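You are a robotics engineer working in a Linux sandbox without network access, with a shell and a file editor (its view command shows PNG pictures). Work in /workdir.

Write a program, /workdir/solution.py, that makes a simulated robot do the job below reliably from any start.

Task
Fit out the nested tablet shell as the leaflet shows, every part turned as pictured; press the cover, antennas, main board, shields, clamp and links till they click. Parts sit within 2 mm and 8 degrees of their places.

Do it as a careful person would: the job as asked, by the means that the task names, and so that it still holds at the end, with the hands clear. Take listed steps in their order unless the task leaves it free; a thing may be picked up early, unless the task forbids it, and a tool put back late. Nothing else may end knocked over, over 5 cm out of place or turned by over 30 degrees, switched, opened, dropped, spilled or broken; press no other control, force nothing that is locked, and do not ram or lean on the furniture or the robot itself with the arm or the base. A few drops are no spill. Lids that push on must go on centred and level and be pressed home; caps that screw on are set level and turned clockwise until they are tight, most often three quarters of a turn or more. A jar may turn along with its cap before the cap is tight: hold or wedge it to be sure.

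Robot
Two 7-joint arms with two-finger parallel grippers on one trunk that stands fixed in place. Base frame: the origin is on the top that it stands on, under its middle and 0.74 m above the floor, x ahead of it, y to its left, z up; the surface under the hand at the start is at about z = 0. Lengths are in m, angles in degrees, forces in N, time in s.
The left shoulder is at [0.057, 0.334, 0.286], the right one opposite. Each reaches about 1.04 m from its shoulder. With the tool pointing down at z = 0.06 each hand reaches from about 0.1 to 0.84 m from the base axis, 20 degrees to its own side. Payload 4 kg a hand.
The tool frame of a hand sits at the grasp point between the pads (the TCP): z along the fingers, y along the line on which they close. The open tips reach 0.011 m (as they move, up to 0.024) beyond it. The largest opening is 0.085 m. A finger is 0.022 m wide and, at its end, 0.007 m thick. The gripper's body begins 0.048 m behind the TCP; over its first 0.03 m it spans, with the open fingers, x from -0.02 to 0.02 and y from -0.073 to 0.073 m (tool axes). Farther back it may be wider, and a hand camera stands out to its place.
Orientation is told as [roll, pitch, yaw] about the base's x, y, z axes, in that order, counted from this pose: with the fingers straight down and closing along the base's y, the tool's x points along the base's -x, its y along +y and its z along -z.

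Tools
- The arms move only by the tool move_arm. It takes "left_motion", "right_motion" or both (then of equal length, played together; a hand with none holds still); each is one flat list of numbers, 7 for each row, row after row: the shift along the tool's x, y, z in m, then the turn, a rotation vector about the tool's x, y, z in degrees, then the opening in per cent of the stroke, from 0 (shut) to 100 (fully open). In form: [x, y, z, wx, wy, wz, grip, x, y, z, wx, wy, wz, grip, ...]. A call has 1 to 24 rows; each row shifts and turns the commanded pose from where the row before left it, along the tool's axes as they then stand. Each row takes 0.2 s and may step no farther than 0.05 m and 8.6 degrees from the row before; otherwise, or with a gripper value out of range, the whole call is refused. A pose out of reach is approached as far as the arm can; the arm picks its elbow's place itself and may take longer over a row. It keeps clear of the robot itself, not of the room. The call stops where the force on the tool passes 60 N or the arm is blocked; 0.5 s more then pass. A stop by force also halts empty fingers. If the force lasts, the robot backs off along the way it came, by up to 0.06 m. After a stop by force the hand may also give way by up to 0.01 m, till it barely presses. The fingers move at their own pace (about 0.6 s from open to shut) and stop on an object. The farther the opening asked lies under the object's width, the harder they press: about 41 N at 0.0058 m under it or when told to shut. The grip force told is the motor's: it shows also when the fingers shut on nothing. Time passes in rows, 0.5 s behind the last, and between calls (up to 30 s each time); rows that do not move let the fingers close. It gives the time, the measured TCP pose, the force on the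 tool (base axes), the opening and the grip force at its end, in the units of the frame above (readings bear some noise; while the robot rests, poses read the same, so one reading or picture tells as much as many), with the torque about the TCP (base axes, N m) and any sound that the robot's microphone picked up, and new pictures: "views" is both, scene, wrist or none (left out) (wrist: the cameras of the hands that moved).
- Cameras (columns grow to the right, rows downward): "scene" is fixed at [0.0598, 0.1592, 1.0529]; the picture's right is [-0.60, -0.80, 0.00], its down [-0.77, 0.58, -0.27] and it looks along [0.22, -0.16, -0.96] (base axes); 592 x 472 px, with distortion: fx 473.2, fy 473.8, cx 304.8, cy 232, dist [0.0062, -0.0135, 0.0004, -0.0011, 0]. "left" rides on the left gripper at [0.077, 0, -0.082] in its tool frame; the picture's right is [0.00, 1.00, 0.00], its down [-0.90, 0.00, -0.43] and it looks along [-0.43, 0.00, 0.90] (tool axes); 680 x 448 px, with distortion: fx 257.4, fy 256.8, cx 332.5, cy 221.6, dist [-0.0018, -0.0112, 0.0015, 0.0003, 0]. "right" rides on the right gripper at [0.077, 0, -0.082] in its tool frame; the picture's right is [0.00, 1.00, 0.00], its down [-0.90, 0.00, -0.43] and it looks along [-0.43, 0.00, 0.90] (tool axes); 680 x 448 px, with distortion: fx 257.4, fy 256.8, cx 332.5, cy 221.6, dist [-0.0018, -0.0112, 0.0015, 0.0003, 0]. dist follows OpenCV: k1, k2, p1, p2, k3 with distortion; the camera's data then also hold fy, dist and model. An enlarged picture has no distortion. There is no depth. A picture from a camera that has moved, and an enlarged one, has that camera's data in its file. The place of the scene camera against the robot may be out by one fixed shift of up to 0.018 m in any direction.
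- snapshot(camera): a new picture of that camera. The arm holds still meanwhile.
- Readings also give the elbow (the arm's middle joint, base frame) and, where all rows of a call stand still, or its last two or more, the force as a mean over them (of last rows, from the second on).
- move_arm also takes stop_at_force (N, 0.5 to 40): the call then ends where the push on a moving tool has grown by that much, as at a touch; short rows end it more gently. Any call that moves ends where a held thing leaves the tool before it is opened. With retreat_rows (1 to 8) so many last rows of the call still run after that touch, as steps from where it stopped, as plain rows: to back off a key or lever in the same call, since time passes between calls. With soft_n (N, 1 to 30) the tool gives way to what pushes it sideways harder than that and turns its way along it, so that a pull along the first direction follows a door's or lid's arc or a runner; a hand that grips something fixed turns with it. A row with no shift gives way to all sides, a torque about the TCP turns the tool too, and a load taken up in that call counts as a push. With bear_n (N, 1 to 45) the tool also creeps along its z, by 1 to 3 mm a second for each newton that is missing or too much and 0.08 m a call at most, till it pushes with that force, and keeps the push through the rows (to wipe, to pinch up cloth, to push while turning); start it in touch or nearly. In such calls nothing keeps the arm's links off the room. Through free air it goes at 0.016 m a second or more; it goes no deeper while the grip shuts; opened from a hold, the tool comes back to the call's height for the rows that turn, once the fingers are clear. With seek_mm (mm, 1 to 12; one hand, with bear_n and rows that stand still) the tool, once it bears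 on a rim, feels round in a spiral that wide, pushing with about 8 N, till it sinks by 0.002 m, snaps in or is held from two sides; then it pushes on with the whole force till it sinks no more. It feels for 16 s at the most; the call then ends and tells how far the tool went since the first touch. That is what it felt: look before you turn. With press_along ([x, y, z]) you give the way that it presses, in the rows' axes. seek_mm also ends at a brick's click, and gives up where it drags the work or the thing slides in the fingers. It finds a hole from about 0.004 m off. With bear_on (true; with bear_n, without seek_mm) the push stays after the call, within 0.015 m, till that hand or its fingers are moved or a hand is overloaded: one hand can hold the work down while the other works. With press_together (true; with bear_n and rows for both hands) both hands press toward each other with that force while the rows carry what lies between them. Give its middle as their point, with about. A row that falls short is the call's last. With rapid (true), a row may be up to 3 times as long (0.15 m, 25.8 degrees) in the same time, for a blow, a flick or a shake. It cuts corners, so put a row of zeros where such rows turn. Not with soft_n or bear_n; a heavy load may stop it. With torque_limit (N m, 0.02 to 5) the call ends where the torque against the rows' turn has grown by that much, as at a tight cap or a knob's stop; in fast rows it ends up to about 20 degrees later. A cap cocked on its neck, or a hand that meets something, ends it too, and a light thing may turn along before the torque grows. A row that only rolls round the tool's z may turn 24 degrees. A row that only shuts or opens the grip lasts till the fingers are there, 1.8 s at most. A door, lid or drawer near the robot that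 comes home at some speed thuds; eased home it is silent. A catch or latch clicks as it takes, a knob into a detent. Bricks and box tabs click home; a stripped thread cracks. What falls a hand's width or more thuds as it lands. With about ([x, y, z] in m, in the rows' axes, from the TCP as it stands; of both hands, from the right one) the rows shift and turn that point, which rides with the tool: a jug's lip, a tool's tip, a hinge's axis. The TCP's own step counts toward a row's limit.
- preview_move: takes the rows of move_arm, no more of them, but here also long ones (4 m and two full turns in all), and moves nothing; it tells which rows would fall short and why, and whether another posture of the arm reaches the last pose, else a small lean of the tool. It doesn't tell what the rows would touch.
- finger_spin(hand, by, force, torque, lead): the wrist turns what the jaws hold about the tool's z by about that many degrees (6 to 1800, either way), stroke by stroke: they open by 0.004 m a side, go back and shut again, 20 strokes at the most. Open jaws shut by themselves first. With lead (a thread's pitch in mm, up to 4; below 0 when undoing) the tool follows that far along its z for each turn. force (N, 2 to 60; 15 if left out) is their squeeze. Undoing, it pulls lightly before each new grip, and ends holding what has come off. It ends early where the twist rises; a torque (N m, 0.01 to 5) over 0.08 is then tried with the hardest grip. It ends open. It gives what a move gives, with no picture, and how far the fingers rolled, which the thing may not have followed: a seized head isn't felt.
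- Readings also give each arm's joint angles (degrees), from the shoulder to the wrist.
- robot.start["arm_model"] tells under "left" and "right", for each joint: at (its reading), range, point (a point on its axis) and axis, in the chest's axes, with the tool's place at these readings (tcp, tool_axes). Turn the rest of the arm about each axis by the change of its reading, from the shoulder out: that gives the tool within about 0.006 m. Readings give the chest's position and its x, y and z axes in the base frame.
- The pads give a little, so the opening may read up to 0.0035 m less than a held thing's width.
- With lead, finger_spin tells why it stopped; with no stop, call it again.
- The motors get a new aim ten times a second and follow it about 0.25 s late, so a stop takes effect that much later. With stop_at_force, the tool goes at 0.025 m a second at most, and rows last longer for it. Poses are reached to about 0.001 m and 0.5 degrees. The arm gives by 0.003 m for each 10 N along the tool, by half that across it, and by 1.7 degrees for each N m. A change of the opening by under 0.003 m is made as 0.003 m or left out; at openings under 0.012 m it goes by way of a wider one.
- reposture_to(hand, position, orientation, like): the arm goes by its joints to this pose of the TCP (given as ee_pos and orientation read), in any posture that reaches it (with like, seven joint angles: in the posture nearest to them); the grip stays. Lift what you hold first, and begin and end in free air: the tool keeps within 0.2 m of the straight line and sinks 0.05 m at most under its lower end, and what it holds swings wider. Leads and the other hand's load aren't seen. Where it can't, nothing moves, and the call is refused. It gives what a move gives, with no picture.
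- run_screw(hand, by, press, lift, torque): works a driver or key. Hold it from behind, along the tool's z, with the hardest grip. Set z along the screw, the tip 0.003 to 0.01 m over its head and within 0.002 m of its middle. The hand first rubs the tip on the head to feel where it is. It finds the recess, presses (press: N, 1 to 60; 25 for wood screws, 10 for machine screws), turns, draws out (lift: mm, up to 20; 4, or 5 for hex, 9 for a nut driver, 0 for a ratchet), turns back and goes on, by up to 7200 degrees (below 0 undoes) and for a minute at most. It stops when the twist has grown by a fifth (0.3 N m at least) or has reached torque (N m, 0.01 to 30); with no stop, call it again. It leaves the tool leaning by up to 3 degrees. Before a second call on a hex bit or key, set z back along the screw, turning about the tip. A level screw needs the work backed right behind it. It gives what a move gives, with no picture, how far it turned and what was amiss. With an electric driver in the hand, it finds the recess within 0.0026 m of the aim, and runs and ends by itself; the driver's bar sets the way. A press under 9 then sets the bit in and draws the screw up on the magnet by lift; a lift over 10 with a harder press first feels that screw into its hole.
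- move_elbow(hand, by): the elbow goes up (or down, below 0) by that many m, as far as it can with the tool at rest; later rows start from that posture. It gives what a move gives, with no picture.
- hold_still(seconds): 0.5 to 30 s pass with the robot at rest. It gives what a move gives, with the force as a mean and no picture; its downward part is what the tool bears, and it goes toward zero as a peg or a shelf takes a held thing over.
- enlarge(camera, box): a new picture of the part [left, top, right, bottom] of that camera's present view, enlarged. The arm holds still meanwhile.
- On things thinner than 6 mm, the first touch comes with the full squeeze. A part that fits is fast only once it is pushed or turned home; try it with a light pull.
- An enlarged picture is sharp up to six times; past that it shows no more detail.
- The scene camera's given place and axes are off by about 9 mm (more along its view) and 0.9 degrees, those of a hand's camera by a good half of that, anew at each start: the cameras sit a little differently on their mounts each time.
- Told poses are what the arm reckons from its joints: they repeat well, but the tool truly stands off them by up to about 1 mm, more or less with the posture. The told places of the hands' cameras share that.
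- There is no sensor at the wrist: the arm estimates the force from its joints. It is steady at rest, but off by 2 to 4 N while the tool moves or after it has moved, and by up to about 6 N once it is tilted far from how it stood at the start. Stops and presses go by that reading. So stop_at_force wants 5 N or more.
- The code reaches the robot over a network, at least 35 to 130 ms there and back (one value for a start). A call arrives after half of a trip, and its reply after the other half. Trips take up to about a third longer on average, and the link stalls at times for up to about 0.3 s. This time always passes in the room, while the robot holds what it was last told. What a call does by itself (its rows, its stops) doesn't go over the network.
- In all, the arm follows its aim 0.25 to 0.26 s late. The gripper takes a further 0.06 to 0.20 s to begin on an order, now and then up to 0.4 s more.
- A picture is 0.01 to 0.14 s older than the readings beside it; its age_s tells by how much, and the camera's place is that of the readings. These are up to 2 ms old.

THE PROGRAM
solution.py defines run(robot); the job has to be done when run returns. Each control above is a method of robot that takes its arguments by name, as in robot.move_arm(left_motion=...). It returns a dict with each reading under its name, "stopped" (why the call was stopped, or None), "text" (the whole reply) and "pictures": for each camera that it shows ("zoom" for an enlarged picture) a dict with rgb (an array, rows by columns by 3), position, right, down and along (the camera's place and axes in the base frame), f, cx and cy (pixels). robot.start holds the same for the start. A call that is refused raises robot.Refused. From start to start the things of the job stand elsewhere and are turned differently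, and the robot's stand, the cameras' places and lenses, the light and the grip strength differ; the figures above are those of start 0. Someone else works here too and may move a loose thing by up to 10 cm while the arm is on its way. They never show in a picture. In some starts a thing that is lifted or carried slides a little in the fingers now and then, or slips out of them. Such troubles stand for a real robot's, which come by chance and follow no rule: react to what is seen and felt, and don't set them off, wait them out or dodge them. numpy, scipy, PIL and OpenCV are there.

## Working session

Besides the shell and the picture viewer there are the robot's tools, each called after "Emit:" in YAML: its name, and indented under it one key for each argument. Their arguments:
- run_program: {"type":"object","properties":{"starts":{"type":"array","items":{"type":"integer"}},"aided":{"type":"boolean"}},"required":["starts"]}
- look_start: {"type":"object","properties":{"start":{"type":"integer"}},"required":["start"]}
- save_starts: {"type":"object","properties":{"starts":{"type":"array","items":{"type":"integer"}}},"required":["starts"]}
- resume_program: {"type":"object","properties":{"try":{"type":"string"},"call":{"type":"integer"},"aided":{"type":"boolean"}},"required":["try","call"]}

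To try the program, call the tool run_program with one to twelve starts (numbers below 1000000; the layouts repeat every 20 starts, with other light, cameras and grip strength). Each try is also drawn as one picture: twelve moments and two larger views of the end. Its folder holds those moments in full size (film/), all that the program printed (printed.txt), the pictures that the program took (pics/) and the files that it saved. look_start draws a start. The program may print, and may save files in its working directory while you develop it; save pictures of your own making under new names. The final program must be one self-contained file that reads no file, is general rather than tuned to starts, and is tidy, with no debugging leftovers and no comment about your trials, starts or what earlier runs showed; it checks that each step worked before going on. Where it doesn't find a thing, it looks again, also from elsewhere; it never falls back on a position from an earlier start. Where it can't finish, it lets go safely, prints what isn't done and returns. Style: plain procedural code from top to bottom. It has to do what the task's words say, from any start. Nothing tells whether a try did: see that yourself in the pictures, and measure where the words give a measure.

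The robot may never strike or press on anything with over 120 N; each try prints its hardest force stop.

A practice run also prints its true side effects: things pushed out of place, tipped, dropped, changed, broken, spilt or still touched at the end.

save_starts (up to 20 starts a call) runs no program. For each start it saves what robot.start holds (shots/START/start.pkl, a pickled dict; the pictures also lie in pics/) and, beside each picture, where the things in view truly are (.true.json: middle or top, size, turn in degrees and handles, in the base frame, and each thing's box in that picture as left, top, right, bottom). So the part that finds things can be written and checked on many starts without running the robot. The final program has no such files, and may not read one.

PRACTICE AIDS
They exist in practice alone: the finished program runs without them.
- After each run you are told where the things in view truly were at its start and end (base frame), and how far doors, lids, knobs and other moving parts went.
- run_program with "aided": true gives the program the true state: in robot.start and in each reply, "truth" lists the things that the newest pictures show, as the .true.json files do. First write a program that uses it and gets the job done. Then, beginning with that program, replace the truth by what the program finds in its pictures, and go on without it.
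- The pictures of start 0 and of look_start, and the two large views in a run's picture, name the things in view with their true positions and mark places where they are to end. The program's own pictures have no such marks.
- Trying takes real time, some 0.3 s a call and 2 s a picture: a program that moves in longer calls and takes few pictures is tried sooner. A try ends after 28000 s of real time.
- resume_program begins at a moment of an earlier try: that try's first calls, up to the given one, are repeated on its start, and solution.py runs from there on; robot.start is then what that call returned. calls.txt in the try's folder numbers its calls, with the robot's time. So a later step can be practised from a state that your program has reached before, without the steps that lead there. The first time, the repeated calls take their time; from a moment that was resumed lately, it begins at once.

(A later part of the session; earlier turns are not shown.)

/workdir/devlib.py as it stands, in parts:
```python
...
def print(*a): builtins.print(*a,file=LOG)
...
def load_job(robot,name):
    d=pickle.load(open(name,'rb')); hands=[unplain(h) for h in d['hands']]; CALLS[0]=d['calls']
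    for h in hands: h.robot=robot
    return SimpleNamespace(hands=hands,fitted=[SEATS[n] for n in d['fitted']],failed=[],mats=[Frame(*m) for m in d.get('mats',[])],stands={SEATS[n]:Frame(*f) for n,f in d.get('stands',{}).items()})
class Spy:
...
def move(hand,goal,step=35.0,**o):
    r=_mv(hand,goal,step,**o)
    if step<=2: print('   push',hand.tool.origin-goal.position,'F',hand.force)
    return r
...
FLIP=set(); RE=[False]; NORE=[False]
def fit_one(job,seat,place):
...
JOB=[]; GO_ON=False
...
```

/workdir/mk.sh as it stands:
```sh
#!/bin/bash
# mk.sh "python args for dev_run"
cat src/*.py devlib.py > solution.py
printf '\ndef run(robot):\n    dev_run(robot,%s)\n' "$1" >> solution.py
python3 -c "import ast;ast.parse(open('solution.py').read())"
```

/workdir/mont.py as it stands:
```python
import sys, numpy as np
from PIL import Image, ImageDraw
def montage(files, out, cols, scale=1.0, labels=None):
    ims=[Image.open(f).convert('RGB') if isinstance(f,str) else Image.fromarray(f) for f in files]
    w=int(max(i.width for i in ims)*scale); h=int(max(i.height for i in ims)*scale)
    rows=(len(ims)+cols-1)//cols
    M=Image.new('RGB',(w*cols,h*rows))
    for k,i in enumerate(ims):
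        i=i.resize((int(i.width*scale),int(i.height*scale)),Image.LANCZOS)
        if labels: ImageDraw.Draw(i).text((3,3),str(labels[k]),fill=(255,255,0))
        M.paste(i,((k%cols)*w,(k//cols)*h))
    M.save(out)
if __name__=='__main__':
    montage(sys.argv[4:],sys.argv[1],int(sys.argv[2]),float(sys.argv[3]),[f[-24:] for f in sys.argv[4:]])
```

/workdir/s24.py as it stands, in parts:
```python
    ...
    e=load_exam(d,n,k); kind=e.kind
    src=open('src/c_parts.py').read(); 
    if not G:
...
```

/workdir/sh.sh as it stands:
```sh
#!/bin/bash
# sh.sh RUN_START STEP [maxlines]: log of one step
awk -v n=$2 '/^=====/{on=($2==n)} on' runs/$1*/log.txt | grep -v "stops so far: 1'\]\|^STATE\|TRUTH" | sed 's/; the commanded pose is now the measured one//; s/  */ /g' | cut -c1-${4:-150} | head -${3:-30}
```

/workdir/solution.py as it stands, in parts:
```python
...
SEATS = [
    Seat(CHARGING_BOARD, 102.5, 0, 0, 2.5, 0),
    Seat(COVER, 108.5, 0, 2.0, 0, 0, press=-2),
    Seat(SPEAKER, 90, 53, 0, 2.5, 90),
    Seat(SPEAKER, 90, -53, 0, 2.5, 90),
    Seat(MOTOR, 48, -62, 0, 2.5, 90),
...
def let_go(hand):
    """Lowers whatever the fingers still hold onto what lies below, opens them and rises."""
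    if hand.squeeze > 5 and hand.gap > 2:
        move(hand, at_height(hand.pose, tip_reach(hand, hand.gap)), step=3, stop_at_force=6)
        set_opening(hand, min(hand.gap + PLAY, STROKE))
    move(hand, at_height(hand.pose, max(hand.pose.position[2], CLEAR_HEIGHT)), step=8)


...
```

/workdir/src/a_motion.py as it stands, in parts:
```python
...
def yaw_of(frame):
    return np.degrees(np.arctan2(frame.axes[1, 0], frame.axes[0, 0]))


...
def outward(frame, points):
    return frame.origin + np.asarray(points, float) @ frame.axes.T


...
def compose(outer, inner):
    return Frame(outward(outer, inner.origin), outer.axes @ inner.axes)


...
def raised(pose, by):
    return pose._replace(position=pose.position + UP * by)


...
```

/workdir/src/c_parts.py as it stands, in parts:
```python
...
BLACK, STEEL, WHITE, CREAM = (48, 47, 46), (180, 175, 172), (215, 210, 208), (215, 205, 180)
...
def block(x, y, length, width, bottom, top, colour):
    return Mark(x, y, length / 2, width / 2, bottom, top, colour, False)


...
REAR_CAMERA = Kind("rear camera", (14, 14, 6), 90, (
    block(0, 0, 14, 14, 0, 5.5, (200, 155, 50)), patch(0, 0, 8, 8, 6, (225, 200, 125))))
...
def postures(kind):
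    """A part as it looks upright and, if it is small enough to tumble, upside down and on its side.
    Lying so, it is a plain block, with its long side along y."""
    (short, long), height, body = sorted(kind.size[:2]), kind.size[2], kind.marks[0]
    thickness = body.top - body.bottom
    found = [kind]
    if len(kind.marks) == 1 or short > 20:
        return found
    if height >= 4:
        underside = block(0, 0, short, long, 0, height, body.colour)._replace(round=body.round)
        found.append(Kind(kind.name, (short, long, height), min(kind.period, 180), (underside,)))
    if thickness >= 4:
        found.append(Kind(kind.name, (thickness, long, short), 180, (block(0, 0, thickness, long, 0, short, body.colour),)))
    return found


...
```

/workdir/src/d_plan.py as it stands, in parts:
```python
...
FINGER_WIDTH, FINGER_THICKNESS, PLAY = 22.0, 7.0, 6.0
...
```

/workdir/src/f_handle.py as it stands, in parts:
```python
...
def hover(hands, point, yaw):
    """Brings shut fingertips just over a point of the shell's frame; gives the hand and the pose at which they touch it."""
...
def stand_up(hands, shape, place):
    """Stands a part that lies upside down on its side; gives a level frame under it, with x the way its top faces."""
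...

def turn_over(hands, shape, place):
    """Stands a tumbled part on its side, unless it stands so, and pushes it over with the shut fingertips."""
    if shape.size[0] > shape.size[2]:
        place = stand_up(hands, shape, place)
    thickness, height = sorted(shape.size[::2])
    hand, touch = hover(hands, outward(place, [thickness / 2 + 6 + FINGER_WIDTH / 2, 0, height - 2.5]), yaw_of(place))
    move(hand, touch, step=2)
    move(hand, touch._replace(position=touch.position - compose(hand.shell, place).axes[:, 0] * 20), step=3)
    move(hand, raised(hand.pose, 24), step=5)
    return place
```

Emit:
resume_program:
  try: "034_start119"
  call: 153
  aided: true

```text
start 119: the program ran to its end; ended at 2955 s after 1965 calls; force stops 0; side effects: none; picture: runs/042_start119/film.png
truly, at the start (base frame, m): kitted charging board middle [0.378, -0.379, 0.015], turned 100.0 degrees; volume key block middle [0.241, -0.417, 0.016], turned 6.0 degrees; rear camera middle [0.185, 0.284, 0.016], turned -73.0 degrees; front camera middle [0.169, 0.366, 0.016], turned -87.0 degrees; battery cell middle [0.283, -0.261, 0.015], turned -78.0 degrees; speaker box middle [0.211, -0.248, 0.016], turned -77.0 degrees; battery cell middle [0.302, -0.384, 0.015], turned -82.0 degrees; speaker box middle [0.223, -0.306, 0.016], turned 12.0 degrees; port cover middle [0.23, -0.364, 0.015], turned -83.0 degrees; ribbon clamp middle [0.208, 0.413, 0.016], turned -83.0 degrees; main board middle [0.321, 0.3, 0.015], turned -77.0 degrees; large shield middle [0.336, 0.38, 0.012], turned 11.0 degrees; small shield middle [0.323, 0.447, 0.012], turned -82.0 degrees; antenna middle [0.236, 0.279, 0.016], turned -76.0 degrees; battery link middle [0.273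, 0.373, 0.014], turned -75.0 degrees; antenna middle [0.223, 0.34, 0.016], turned 9.0 degrees
truly, at the end (base frame, m):
```

```bash
cd /workdir && for n in 4 5 6 8 9 14 17; do ./sh.sh 042_start119 $n 200 | grep -v "nudged\|calib\|conf\|open\|hold\|shell\|push\|over#\|hover\|elbow" | cut -c1-125 | head -24; done; tail -5 runs/042_start119/log.txt
```

```text
===== 4 motor
 exam#12 l sup 0.96/1 [ 314.7 -150. ] z 13.0 yaw 90 tilt 0.0 moved 0.7 | true [0.2 0.2 0.5] tilt 0
 carry left grip 270 -10 [-0. -8. 2.41] drop 0.0 d 618
 REST [ 19. -31. 0.] -38
 TURN
 carry left grip 0 66.0 [-3.67 0. 10.35] drop 0.0 d 443
 stood#16 [(array([-1. , 3.8, 5.5]), 90)]
 PREFLIPPED
 exam#17 l sup 0.89/32 DOWN [ 15.8 -32.4] z 13.0 yaw 90 tilt 0.0 moved 7.2 | true [-0.2 0.7 0.5] tilt 180
 TURN
 carry left grip 0 66.0 [-3.67 0. 10.35] drop 0.0 d 441
 stood#19 [(array([-1.8, 0.5, 7. ]), 90)]
 exam#20 l sup 0.98/2 [ 15.4 -32.4] z 13.0 yaw 90 tilt 0.0 moved 8.4 | true [0.8 0.4 0.5] tilt 0
 carry left grip 90 0 [0. 4. 1.6] drop 1.2 d 401
 exam#23 l sup 0.98/1 [ 48.7 -63. ] z 13.0 yaw -0 tilt 0.0 moved 1.2 | true [ 1.3 -0.2 0.5] tilt 0
 INSEAT [ 0.48 0.09 -0.67] -0.0 tilt 0.0
 HOME
===== 5 headphone jack
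 exam#24 l sup 0.93/1 [ 377.9 -140.3] z 13.0 yaw -78 tilt 0.0 moved 0.5 | true [0.2 0.3 0. ] tilt 0
 carry left grip 270 -10 [-0. -0.5 2.35] drop 0.0 d 697
 REST [ 19. -31. 0.] -38
 SLID 26 1.75 sup0 0.47 sup 0.56 gap 12.0
 TURN
 carry left grip 0 66.0 [-1.03 0. 10.35] drop 0.0 d 444
 stood#28 [(array([-0.1, 0.2, 6.5]), 90)]
 PREFLIPPED
 exam#29 l sup 0.83/167 NONE [ 26.6 -37.4] z 2.1 yaw 142 tilt 12.4 moved 17.4 | true [ 1.7 2. 15. ] tilt 90
the headphone jack is not there; looking elsewhere
 exam#30 l sup 0.86/94 SIDE [ 24. -35.9] z 13.0 yaw 142 tilt 0.0 moved 1.0 | true [ 0.3 -0. 1. ] tilt 90
 DRAG [-5. 5.] 0
 TURN
 exam#31 l sup 0.94/2 [ 10.7 -25.2] z 13.0 yaw -128 tilt 0.0 moved 10.2 | true [0.6 0.6 0. ] tilt 0
 carry left grip 270 0 [-0. -5. 2.6] drop 0.2 d 398
 exam#34 l sup 0.97/1 [49.2 62.4] z 13.0 yaw 0 tilt 0.0 moved 1.4 | true [-0.1 -0.1 0. ] tilt 0
 INSEAT [ 0.35 -0.36 -0.56] 0.1 tilt 0.1
 HOME
===== 6 volume keys
 exam#35 l sup 0.90/1 [447.2 -80.7] z 13.0 yaw 96 tilt 0.0 moved 0.5 | true [0.4 0.3 0. ] tilt 0
 carry right grip 270 -10 [-0. -1. 2.82] drop 0.0 d 255
 REST [ 19. -31. 0.] -38
 TURN
 carry left grip 0 66.0 [-1.03 0. 10.35] drop 0.0 d 444
 stood#39 [(array([ 0.2, -0.6, 6.5]), 90)]
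 PREFLIPPED
 exam#40 l sup 0.79/181 NONE [ 24.5 -36.6] z -0.6 yaw 142 tilt 4.6 moved 15.6 | true [ 1.7 0.6 17.7] tilt 90
the volume keys is not there; looking elsewhere
 exam#41 l sup 0.65/121 NONE [ 20. -33.1] z -13.8 yaw 142 tilt 13.7 moved 4.2 | true [-1.1 -3.5 30.9] tilt 90
the volume keys is not there; looking elsewhere
 exam#42 r sup 0.64/121 NONE [254.2 -38.2] z 4.6 yaw -78 tilt 5.5 moved 3.3 | true [ 2.9 230.1 12.5] tilt 90
the volume keys is not there; looking elsewhere
 exam#43 r sup 0.73/135 NONE [377.1 -32.8] z 11.9 yaw -82 tilt 9.0 moved 2.9 | true [ -2.6 353.2 5.2] tilt 90
the volume keys is not there; looking elsewhere
 exam#44 l sup 0.96/203 NONE [256. -57.] z 5.2 yaw -165 tilt 18.5 moved 1.8 | true [ 21.3 231.1 11.9] tilt 90
the volume keys is not there; looking elsewhere
 exam#45 l sup 0.86/207 NONE [374.8 -15.5] z 12.6 yaw -172 tilt 10.3 moved 1.5 | true [-20.5 350.2 4.4] tilt 90
the volume keys is not there; looking elsewhere
 exam#46 l sup 0.64/154 NONE [-417. 10.8] z 8.7 yaw 97 tilt 11.3 moved 16.0 | true [ -43.2 -440.8 8.4] tilt 90
the volume keys is not there; looking elsewhere
 exam#47 l sup 0.97/170 NONE [-381.1 -110.1] z 7.1 yaw -172 tilt 17.8 moved 0.6 | true [ 77. -405.7 10. ] tilt 90
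the volume keys is not there; looking elsewhere
===== 8 rear camera
 exam#52 r sup 1.00/1 [-253.7 -135.7] z 13.0 yaw 107 tilt 0.0 moved 0.4 | true [0.7 0. 0. ] tilt 0
 carry right grip 90 10 [-0. -0.5 2.35] drop 0.0 d 585
 REST [ 19. -31. 0.] -38
===== 9 antenna
 exam#55 r sup 1.00/1 [-309.7 -97.6] z 13.0 yaw 99 tilt 0.0 moved 0.2 | true [ 0.6 -0.1 0.5] tilt 0
 carry right grip 270 0 [0. 0. 1.] drop 0.0 d 698
 REST [ 19. -31. 0.] -38
===== 14 ribbon clamp
 exam#74 r sup 0.98/1 [-382.5 -111.9] z 13.0 yaw -173 tilt 0.0 moved 2.8 | true [-0.1 0.2 0. ] tilt 0
 carry left grip 270 -15 [-0. -3. 3.35] drop 0.0 d 253
 REST [ 19. -31. 0.] -38
===== 17 battery link
 exam#95 l sup 0.87/1 [-412.5 -58.4] z 12.0 yaw 6 tilt 0.0 moved 0.9
 carry left grip 270 10 [0. 2. 1.41] drop 0.9 d 261
 REST [ 19. -31. 4.] -38
   over#74 right at 340 140 z 190
  GAVE UP the rear camera could not be fitted
   TRUTH rear camera [  3.07 -15.57] -33.0 tilt 180 [0.014, 0.02]
   over#75 right at 0 0 z 237
END real 2984s
```

```bash
cd /workdir && for n in 8 9 14 17; do ./sh.sh 042_start119 $n 200 | grep -v "nudged\|calib\|conf\|open\|over#\|hover\|elbow" | cut -c1-135 | sed -n '4,12p'; done; python3 mont.py v/t.png 1 0.8 runs/042_start119/rec029.jpg runs/042_start119/rec040.jpg
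```

```text
 push [-0.14 -0.73 -0.75] F [-0.8 -2.5 -0.2]
 REST [ 19. -31. 0.] -38
 hold 54 -0.75 sup0 0.43 sup 0.69 gap 14.1
 shell 6 [ 0.23 -0.45 0.07] 0.01
 GAVE UP the right hand did not get through (something holds it back)
 push [ 0.19 0.59 -0.26] F [0.3 0. 2.2]
 REST [ 19. -31. 0.] -38
 hold 57 0.25 sup0 0.58 sup 0.61 gap 14.1
 shell 6 [ 0.21 -0.51 -0.09] 0.03
 GAVE UP the right hand did not get through (something holds it back)
 push [ 0.2 -0.06 -0.3 ] F [ 1.5 1.5 -1.3]
 REST [ 19. -31. 0.] -38
 hold 76 1.25 sup0 0.56 sup 0.74 gap 10.1
 shell 4 [ 0.08 -0.2 0.22] -0.02
 GAVE UP the left hand did not get through (something holds it back)
 push [ 0.22 -0.36 -0.14] F [ 0.9 1.2 -0.5]
 REST [ 19. -31. 4.] -38
 hold 97 0.0 sup0 0.68 sup 0.68 gap 12.0
 shell 5 [ 0.8 -0.54 -0.17] 0.00
 GAVE UP the left hand did not get through (something holds it back)
```

View /workdir/v/t.png

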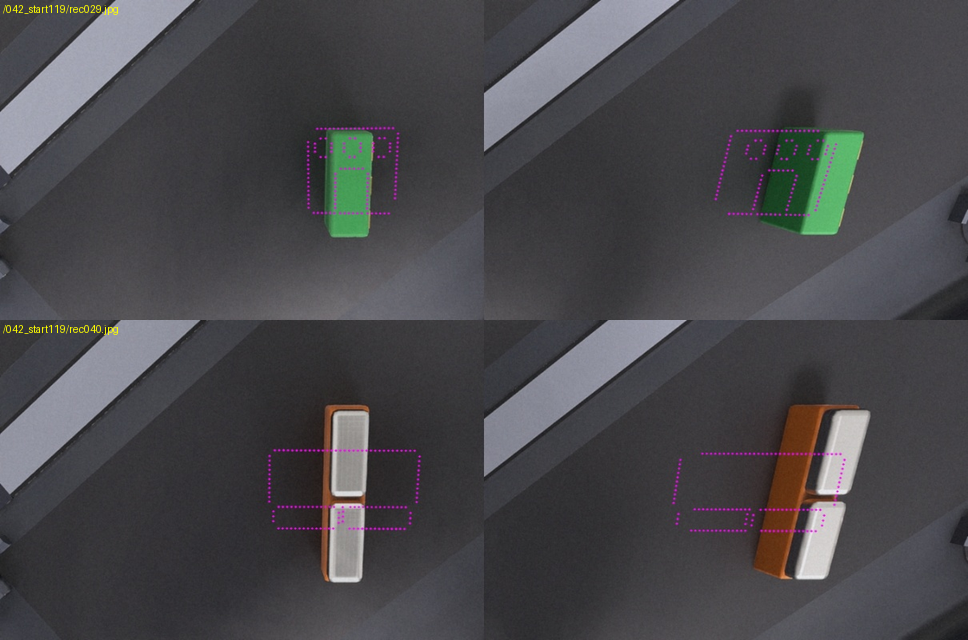

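```bash
cd /workdir && python3 - <<'E'
s=open('src/f_handle.py').read()
old=s[s.index('def turn_over'):]
new='''def turn_over(hands, shape, place):
    """Stands a tumbled part on its side, unless it stands so, and tips it over with shut fingertips that rise as they push."""
    if shape.size[0] > shape.size[2]:
        place = stand_up(hands, shape, place)
    thickness, height = sorted(shape.size[::2])
    hand, touch = hover(hands, outward(place, [thickness / 2 + 5 + FINGER_WIDTH / 2, 0, height - 6.7]), yaw_of(place))
    move(hand, touch, step=2)
    move(hand, touch._replace(position=touch.position + compose(hand.shell, place).axes @ [-16, 0, 9.6]), step=2)
    move(hand, raised(hand.pose, 24), step=5)
    return place
'''
open('src/f_handle.py','w').write(s.replace(old,new))
E
grep "STATE j0[45]" runs/042_start119/log.txt;  ./mk.sh "'042_start119/j05.pkl',19,tries=8,go_on=True,norecheck=True,flip=(5,6,8,9,14,17)"
```

```text
STATE j04.pkl after call 320 real 149s cpu 7s
STATE j05.pkl after call 459 real 283s cpu 12s
```

Emit:
resume_program:
  try: "042_start119"
  call: 459
  aided: true

```text
start 119: the program ran to its end; ended at 3779 s after 1965 calls; force stops 0; side effects: none; picture: runs/043_start119/film.png
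truly, at the start (base frame, m): kitted charging board middle [0.378, -0.379, 0.015], turned 100.0 degrees; volume key block middle [0.241, -0.417, 0.016], turned 6.0 degrees; rear camera middle [0.185, 0.284, 0.016], turned -73.0 degrees; front camera middle [0.169, 0.366, 0.016], turned -87.0 degrees; battery cell middle [0.283, -0.261, 0.015], turned -78.0 degrees; speaker box middle [0.211, -0.248, 0.016], turned -77.0 degrees; battery cell middle [0.302, -0.384, 0.015], turned -82.0 degrees; speaker box middle [0.223, -0.306, 0.016], turned 12.0 degrees; port cover middle [0.23, -0.364, 0.015], turned -83.0 degrees; ribbon clamp middle [0.208, 0.413, 0.016], turned -83.0 degrees; main board middle [0.321, 0.3, 0.015], turned -77.0 degrees; large shield middle [0.336, 0.38, 0.012], turned 11.0 degrees; small shield middle [0.323, 0.447, 0.012], turned -82.0 degrees; antenna middle [0.236, 0.279, 0.016], turned -76.0 degrees; battery link middle [0.273, 0.373, 0.014], turned -75.0 degrees; antenna middle [0.223, 0.34, 0.016], turned 9.0 degrees
truly, at the end (base frame, m): kitted charging board middle [0.32, -0.072, 0.015], turned 91.0 degrees; vibration motor middle [0.258, -0.018, 0.016], turned -109.0 degrees; headphone jack middle [0.383, -0.018, 0.016], turned -90.0 degrees; volume key block middle [0.269, 0.002, 0.016], turned -55.0 degrees; rear camera middle [0.379, 0.126, 0.017], turned 90.0 degrees; front camera middle [0.261, 0.126, 0.017], turned -90.0 degrees; battery cell middle [0.281, 0.026, 0.02], turned -66.0 degrees; speaker box middle [0.373, -0.06, 0.016], turned -90.0 degrees; battery cell middle [0.351, 0.011, 0.016], turned -90.0 degrees; speaker box middle [0.267, -0.06, 0.016], turned -90.0 degrees; port cover middle [0.32, -0.078,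 0.018], turned -89.0 degrees; ribbon clamp middle [0.517, 0.337, 0.003], turned -175.0 degrees; main board middle [0.32, 0.103, 0.017], turned -90.0 degrees; large shield middle [0.344, 0.106, 0.019], turned 90.0 degrees; small shield middle [0.298, 0.106, 0.019], turned -90.0 degrees; antenna middle [0.261, 0.092, 0.016], turned -90.0 degrees
```

```bash
cd /workdir && for n in 5 6 8 9 14 17; do ./sh.sh 043_start119 $n 200 | grep -v "nudged\|calib\|conf\|open\| hold [0-9]\|shell\|push\|over#\|hover\|elbow\|carry\|REST" | cut -c1-125 | head -18; done; tail -5 runs/043_start119/log.txt
```

```text
===== 5 headphone jack
 exam#0 l sup 0.94/1 [ 378. -140.5] z 13.0 yaw -78 tilt 0.0 moved 0.3 | true [0.5 0.4 0. ] tilt 0
 TURN
 stood#4 [(array([ 0.2, -0.6, 6.5]), 90)]
 PREFLIPPED
 exam#5 l sup 0.92/105 SIDE [ 17.8 -28.7] z 13.0 yaw 142 tilt 0.0 moved 5.7 | true [0.1 0.8 1. ] tilt 90
 TURN
 exam#6 l sup 0.96/2 [ 10.2 -22.8] z 13.0 yaw -127 tilt 0.0 moved 9.6 | true [0.2 0.2 0. ] tilt 0
 exam#9 l sup 0.97/1 [48.7 63.2] z 13.0 yaw 0 tilt 0.0 moved 0.7 | true [0. 0.3 0. ] tilt 0
 INSEAT [-0.19 0.14 -0.69] 0.4 tilt 0.1
 HOME
===== 6 volume keys
 exam#10 r sup 0.91/1 [447.5 -79.4] z 13.0 yaw 96 tilt 0.0 moved 1.2 | true [0.1 0.1 0. ] tilt 0
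 SLID 12 -1.75 sup0 0.54 sup 0.55 gap 12.0
 TURN
 stood#14 [(array([ 0.1, -0.6, 6.5]), 90)]
 PREFLIPPED
 exam#15 l sup 0.79/170 NONE [ 15.3 -31.9] z 0.7 yaw 143 tilt 12.6 moved 6.3 | true [ 2.7 -0.4 16.3] tilt 90
the volume keys is not there; looking elsewhere
 exam#16 l sup 0.63/123 NONE [ 12. -27.2] z -14.8 yaw 142 tilt 11.7 moved 5.4 | true [-1. -3.6 31.9] tilt 90
the volume keys is not there; looking elsewhere
 exam#17 r sup 0.64/120 NONE [253.8 -37.7] z 6.8 yaw -78 tilt 2.7 moved 4.1 | true [ 8.5 237.6 10.2] tilt 90
the volume keys is not there; looking elsewhere
 exam#18 r sup 0.74/137 NONE [377.3 -32.7] z 11.2 yaw -82 tilt 8.9 moved 1.6 | true [ 3.4 361.4 5.8] tilt 90
the volume keys is not there; looking elsewhere
 exam#19 r sup 0.74/124 NONE [374.4 -13.9] z 12.4 yaw -82 tilt 7.9 moved 1.4 | true [-15.4 358.4 4.6] tilt 90
the volume keys is not there; looking elsewhere
 exam#20 l sup 0.94/202 NONE [255.2 -56.3] z 4.8 yaw -168 tilt 11.2 moved 1.6 | true [ 26.9 238.8 12.3] tilt 90
the volume keys is not there; looking elsewhere
===== 8 rear camera
 exam#27 r sup 1.00/1 [-253.6 -135.7] z 13.0 yaw 107 tilt 0.0 moved 0.3 | true [0.6 0.1 0. ] tilt 0
 GAVE UP the right hand did not get through (something holds it back)
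===== 9 antenna
 ## 941 move_arm t=1391 ['heard: thud']
 exam#30 r sup 1.00/1 [-309.9 -97.5] z 13.0 yaw 99 tilt 0.0 moved 0.2 | true [ 0.5 -0.2 0.5] tilt 0
 GAVE UP the right hand did not get through (something holds it back)
===== 14 ribbon clamp
 exam#49 r sup 0.97/1 [-382.4 -111.7] z 13.0 yaw -173 tilt 0.0 moved 2.6 | true [-0.3 0.3 0. ] tilt 0
 GAVE UP the left hand did not get through (something holds it back)
===== 17 battery link
 exam#73 l sup 0.99/1 [-412.9 -58.5] z 12.0 yaw 6 tilt 0.0 moved 0.7 | true [ 13.5 -69.8 0. ] tilt 0
 GAVE UP the left hand did not get through (something holds it back)
   push [0.2  0.51 2.8 ] F [-0.7 -2.1  5.6]
  HOME
   TRUTH rear camera [-95.63  59.82] 90.0 tilt 0 [0.014, 0.02]
   over#126 right at 0 0 z 237
END real 3993s
```

```bash
cd /workdir && ./sh.sh 043_start119 5 200 | sed -n '9,32p' | cut -c1-120; ./sh.sh 042_start119 4 200 | sed -n '9,26p' | cut -c1-120;  python3 mont.py v/t.png 2 0.6 runs/043_start119/rec004.jpg runs/043_start119/rec005.jpg runs/043_start119/rec014.jpg runs/043_start119/rec015.jpg
```

```text
 hold 2 -0.5 sup0 0.47 sup 0.53 gap 12.0
 shell 5 [ 0.82 -0.75 -0.2 ] 0.04
 nudged 1 [ 0.14 0.23 -0.3 ] F [ 0.6 2.6 -1.4]
 push [ 0.44 -0.47 1.5 ] F [-0.1 2.9 1.1]
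 open 18.0 gap 18.1 sq 0.2 F [-0.2 3.2 -1.2] t=618.8
 TURN
 carry left grip 0 66.0 [-1.03 0. 10.35] drop 0.0 d 444
 conf#3 sup 0.87 [-0.48 -0.76]
 nudged 1 [ 0.28 0.1 -0.18] F [ 0.7 1.8 -1.1]
 push [-0.42 -0.3 0.72] F [ 0.5 1.1 -2. ]
 open 9.0 gap 14.1 sq 22.3 F [ 0.5 1. -1.6] t=631.6
 push [ 0.51 -0.08 0.7 ] F [1.6 2.5 0.8]
 open 20.0 gap 19.9 sq 0.8 F [0.6 3.7 1.1] t=640.5
 stood#4 [(array([ 0.2, -0.6, 6.5]), 90)]
 nudged 1 [ 0.11 0.45 -0.3 ] F [-0.4 1.7 -0.5]
 hover left lean 0
 push [ 0.21 0.25 -0.4 ] F [ 0.5 2.2 -0.2]
 push [-0.09 0.1 0.9 ] F [ 1.1 2.7 -0.8]
 PREFLIPPED
 exam#5 l sup 0.92/105 SIDE [ 17.8 -28.7] z 13.0 yaw 142 tilt 0.0 moved 5.7 | true [0.1 0.8 1. ] tilt 90
 TURN
 nudged 2 [ 0.25 0.3 -0.1 ] F [-0.4 2.4 -0.6]
 hover left lean 0
 push [-0.35 -0.8 -0.3 ] F [ 1.1 2.2 -1.2]
 hold 14 -0.25 sup0 0.73 sup 0.79 gap 11.6
 shell 5 [ 0.64 -0.02 0.01] 0.02
 nudged 4 [-0.02 -0.2 -0.1 ] F [ 1.2 2.1 -1.1]
 push [-0.02 -0.5 1.6 ] F [-0.4 2.7 4.2]
 open 18.0 gap 18.1 sq 0.0 F [ 0.3 2.2 -0.1] t=454.1
 TURN
 carry left grip 0 66.0 [-3.67 0. 10.35] drop 0.0 d 443
 conf#15 sup 0.89 [-0.58 -0.95]
 nudged 1 [-0.3 -0.12 -0.5 ] F [ 0.8 1.7 -0.7]
 push [-0.1 0.28 0.5 ] F [ 0.5 0.5 -1.2]
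 open 7.0 gap 11.2 sq 17.5 F [ 0.6 0.5 -1.1] t=466.1
 push [0.92 0.23 0.26] F [0.7 2.6 1.6]
 open 18.0 gap 18.4 sq 0.0 F [0. 2.4 0.7] t=474.4
 stood#16 [(array([-1. , 3.8, 5.5]), 90)]
 nudged 2 [ 0.13 0.33 -0.3 ] F [-0.1 1.7 -0.6]
 hover left lean 0
 push [0.73 0.43 0.6 ] F [0.4 1.7 0. ]
 PREFLIPPED
```

View /workdir/v/t.png

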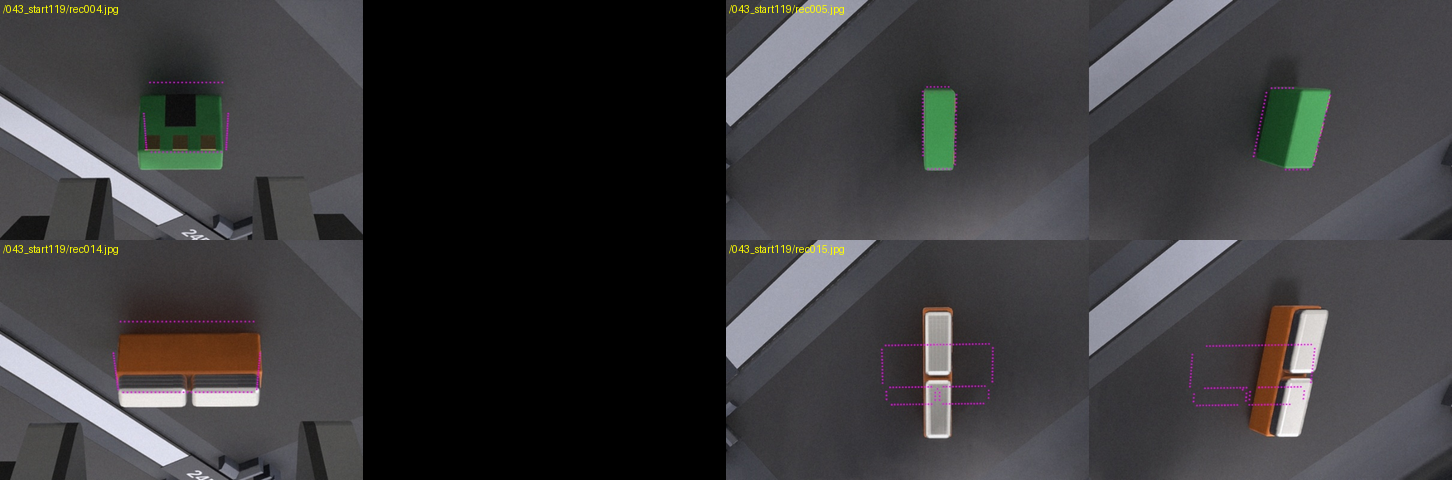

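```bash
cd /workdir && cat > exp/flips.py <<'E'
def run(robot):
    global TRIES,GO_ON
    TRIES=6; GO_ON=True
    robot=Spy(robot); job=load_job(robot,'/workdir/runs/034_start119/j01.pkl'); JOB[:]=[job]
    FLIP.update((9,8,4,14,1,17))
    for n in (9,8,4,1,14,17):
        try: fit_one(job,SEATS[n],job.stands[SEATS[n]])
        except Exception: print(traceback.format_exc())
        for h in job.hands:
            if not h.parked: let_go(h)
E
cat src/*.py devlib.py exp/flips.py > solution.py
```

```text
(no output)
```

Emit:
resume_program:
  try: "034_start119"
  call: 153
  aided: true

```text
start 119: the program ran to its end; ended at 1087 s after 532 calls; force stops 0; side effects: none; picture: runs/044_start119/film.png
truly, at the start (base frame, m): kitted charging board middle [0.378, -0.379, 0.015], turned 100.0 degrees; volume key block middle [0.241, -0.417, 0.016], turned 6.0 degrees; rear camera middle [0.185, 0.284, 0.016], turned -73.0 degrees; front camera middle [0.169, 0.366, 0.016], turned -87.0 degrees; battery cell middle [0.283, -0.261, 0.015], turned -78.0 degrees; speaker box middle [0.211, -0.248, 0.016], turned -77.0 degrees; battery cell middle [0.302, -0.384, 0.015], turned -82.0 degrees; speaker box middle [0.223, -0.306, 0.016], turned 12.0 degrees; port cover middle [0.23, -0.364, 0.015], turned -83.0 degrees; ribbon clamp middle [0.208, 0.413, 0.016], turned -83.0 degrees; main board middle [0.321, 0.3, 0.015], turned -77.0 degrees; large shield middle [0.336, 0.38, 0.012], turned 11.0 degrees; small shield middle [0.323, 0.447, 0.012], turned -82.0 degrees; antenna middle [0.236, 0.279, 0.016], turned -76.0 degrees; battery link middle [0.273, 0.373, 0.014], turned -75.0 degrees; antenna middle [0.223, 0.34, 0.016], turned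 9.0 degrees
truly, at the end (base frame, m): kitted charging board middle [0.321, -0.073, 0.015], turned 90.0 degrees; volume key block middle [0.241, -0.417, 0.016], turned 6.0 degrees; rear camera middle [0.288, 0.007, 0.017], turned -37.0 degrees; front camera middle [0.169, 0.366, 0.016], turned -87.0 degrees; battery cell middle [0.283, -0.261, 0.015], turned -78.0 degrees; speaker box middle [0.211, -0.248, 0.016], turned -77.0 degrees; battery cell middle [0.302, -0.384, 0.015], turned -82.0 degrees; speaker box middle [0.223, -0.306, 0.016], turned 12.0 degrees; port cover middle [0.288, -0.011, 0.016], turned -96.0 degrees; ribbon clamp middle [0.293, -0.025, 0.017], turned 82.0 degrees; main board middle [0.321, 0.3, 0.015], turned -77.0 degrees; large shield middle [0.336, 0.38, 0.012], turned 11.0 degrees; small shield middle [0.323, 0.447, 0.012], turned -82.0 degrees; antenna middle [0.236, 0.279, 0.016], turned -76.0 degrees; battery link middle [0.273, 0.373, 0.014], turned -75.0 degrees; antenna middle [0.379, 0.092, 0.016], turned -90.0 degrees
```

```bash
cd /workdir && for n in 9 8 4 1 14 17; do ./sh.sh 044_start119 $n 200 | grep -v "nudged\|calib\|conf\|open\| hold [0-9]\|shell\|push\|over#\|hover\|elbow\|carry\|REST" | cut -c1-125 | head -15; done; tail -5 runs/044_start119/log.txt
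```

```text
===== 9 antenna
 exam#0 r sup 1.00/1 [-309.7 -97.6] z 13.0 yaw 99 tilt 0.0 moved 0.2 | true [ 0.6 -0. 0.5] tilt 0
 TURN
 stood#4 [(array([171.7, 205.8, 2.5]), 0), (array([-0.4, 0.2, 7.5]), 90)]
 PREFLIPPED
 exam#5 l sup 1.00/32 DOWN [ 19.9 -31.7] z 13.0 yaw 142 tilt 0.0 moved 9.0 | true [ 0.1 -0.1 0.5] tilt 180
 TURN
 stood#7 [(array([172.8, 205.6, 3. ]), 0), (array([-0.9, 0.4, 8. ]), 90)]
 exam#8 l sup 1.00/2 [ 21.4 -32.5] z 13.0 yaw -128 tilt 0.0 moved 9.8 | true [-0.1 0.4 0.5] tilt 0
 exam#11 l sup 1.00/1 [-62. 58.9] z 15.4 yaw 0 tilt 0.0 moved 0.1 | true [ 0.8 -0.3 0.1] tilt 0
 INSEAT [ 0.07 -0.22 1.84] 0.2 tilt 0.0
 ## 300 move_arm t=443 ['heard: snap']
 HOME
===== 8 rear camera
 exam#12 r sup 1.00/1 [-253.5 -135.9] z 13.0 yaw 107 tilt 0.0 moved 0.5 | true [0.9 0.2 0. ] tilt 0
 TURN
 stood#16 [(array([ 0.3, -0.6, 7.5]), 90)]
 PREFLIPPED
 exam#17 l sup 0.03/90 NONE [ 32.7 -19. ] z 11.0 yaw -127 tilt 39.6 moved 21.1 | true [-12.1 10.5 3.7] tilt 180
the rear camera is not there; looking elsewhere
 GAVE UP the rear camera could not be fitted
===== 4 motor
 exam#18 l sup 0.94/1 [ 314.7 -150. ] z 13.0 yaw 90 tilt 0.0 moved 0.7 | true [0.2 0.1 0.5] tilt 0
 GAVE UP the left hand did not get through (something holds it back)
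 ## 588 move_arm t=963 ["stopped in row 3 (left hand): the force on the tool changed by as much as was asked; the commanded p
===== 1 port cover
 exam#21 l sup 0.98/1 [394.1 -92.2] z 13.0 yaw -173 tilt 0.0 moved 0.2 | true [ 1.1 0.4 -0.5] tilt 0
 GAVE UP the right hand did not get through (something holds it back)
 ## 620 move_arm t=1004 ["stopped in row 3 (right hand): the force on the tool changed by as much as was asked; the commanded
===== 14 ribbon clamp
 exam#24 r sup 0.97/1 [-382.6 -111.6] z 13.0 yaw -173 tilt 0.0 moved 2.6 | true [-0.4 0.1 0. ] tilt 0
 GAVE UP the left hand did not get through (something holds it back)
 ## 652 move_arm t=1051 ["stopped in row 2 (left hand): the force on the tool changed by as much as was asked; the commanded 
===== 17 battery link
 exam#27 l sup 1.00/1 [-412.8 -58.4] z 12.0 yaw 6 tilt 0.0 moved 0.7 | true [ 13.5 -69.7 0. ] tilt 0
 GAVE UP the left hand did not get through (something holds it back)
 ## 683 move_arm t=1085 ["stopped in row 1 (left hand): the force on the tool changed by as much as was asked; the commanded 
   shell 5 [ 0.87 -0.06 -0.17] 0.02
  GAVE UP the left hand did not get through (something holds it back)
   TRUTH battery link [-343.05  -45.2 ] -75.0 tilt 0 [0.012, 0.016]
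   ## 683 move_arm t=1085 ["stopped in row 1 (left hand): the force on the tool changed by as much as was asked; the commanded pose now lies on the row's line, as far along as the tool got"]
   open 18.0 gap 18.1 sq 0.0 F [ 1.4  1.1 -1. ] t=1085.7
```

```bash
cd /workdir && python3 mont.py v/t.png 1 0.8 runs/044_start119/rec017.jpg runs/044_start119/rec005.jpg; ./sh.sh 044_start119 8 200 | tail -32 | grep -v "over#" | head -8
```

```text
 GAVE UP the rear camera could not be fitted
```

View /workdir/v/t.png

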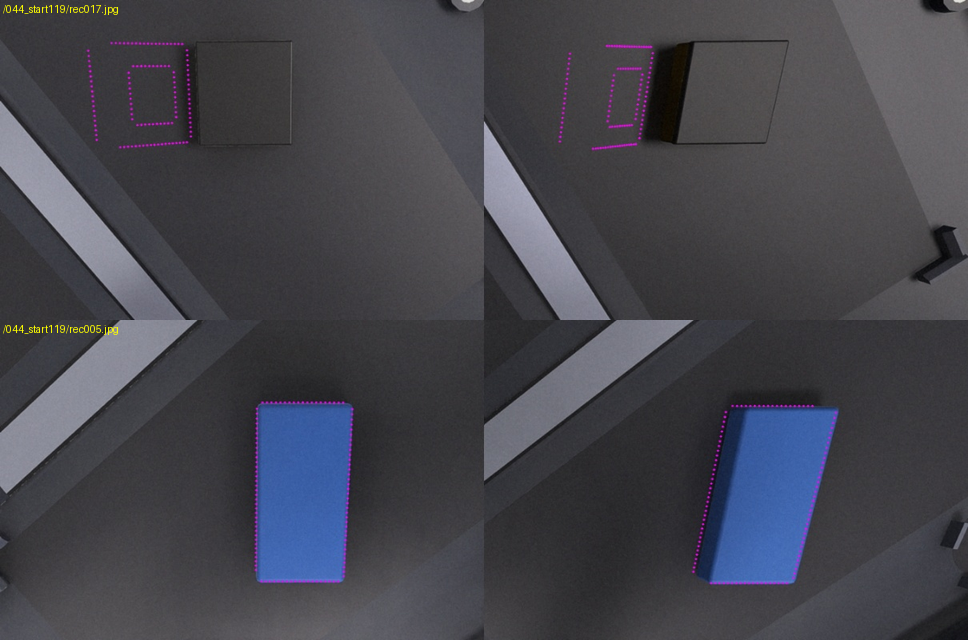

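```bash
cd /workdir && python3 - <<'E'
s=open('src/c_parts.py').read()
s=s.replace('''        underside = block(0, 0, short, long, 0, height, body.colour)._replace(round=body.round)
''','''        underside = block(0, 0, short, long, 0, height, BLACK if kind is REAR_CAMERA else body.colour)._replace(round=body.round)
''')
open('src/c_parts.py','w').write(s)
E
rm -rf bak_src_044; cp -r src bak_src_044; ./mk.sh "None,19,tries=30"; df -h /workdir | tail -1; du -sh runs
```

```text
/dev/vda        252G   19G   63G  23% /
17G	runs
```

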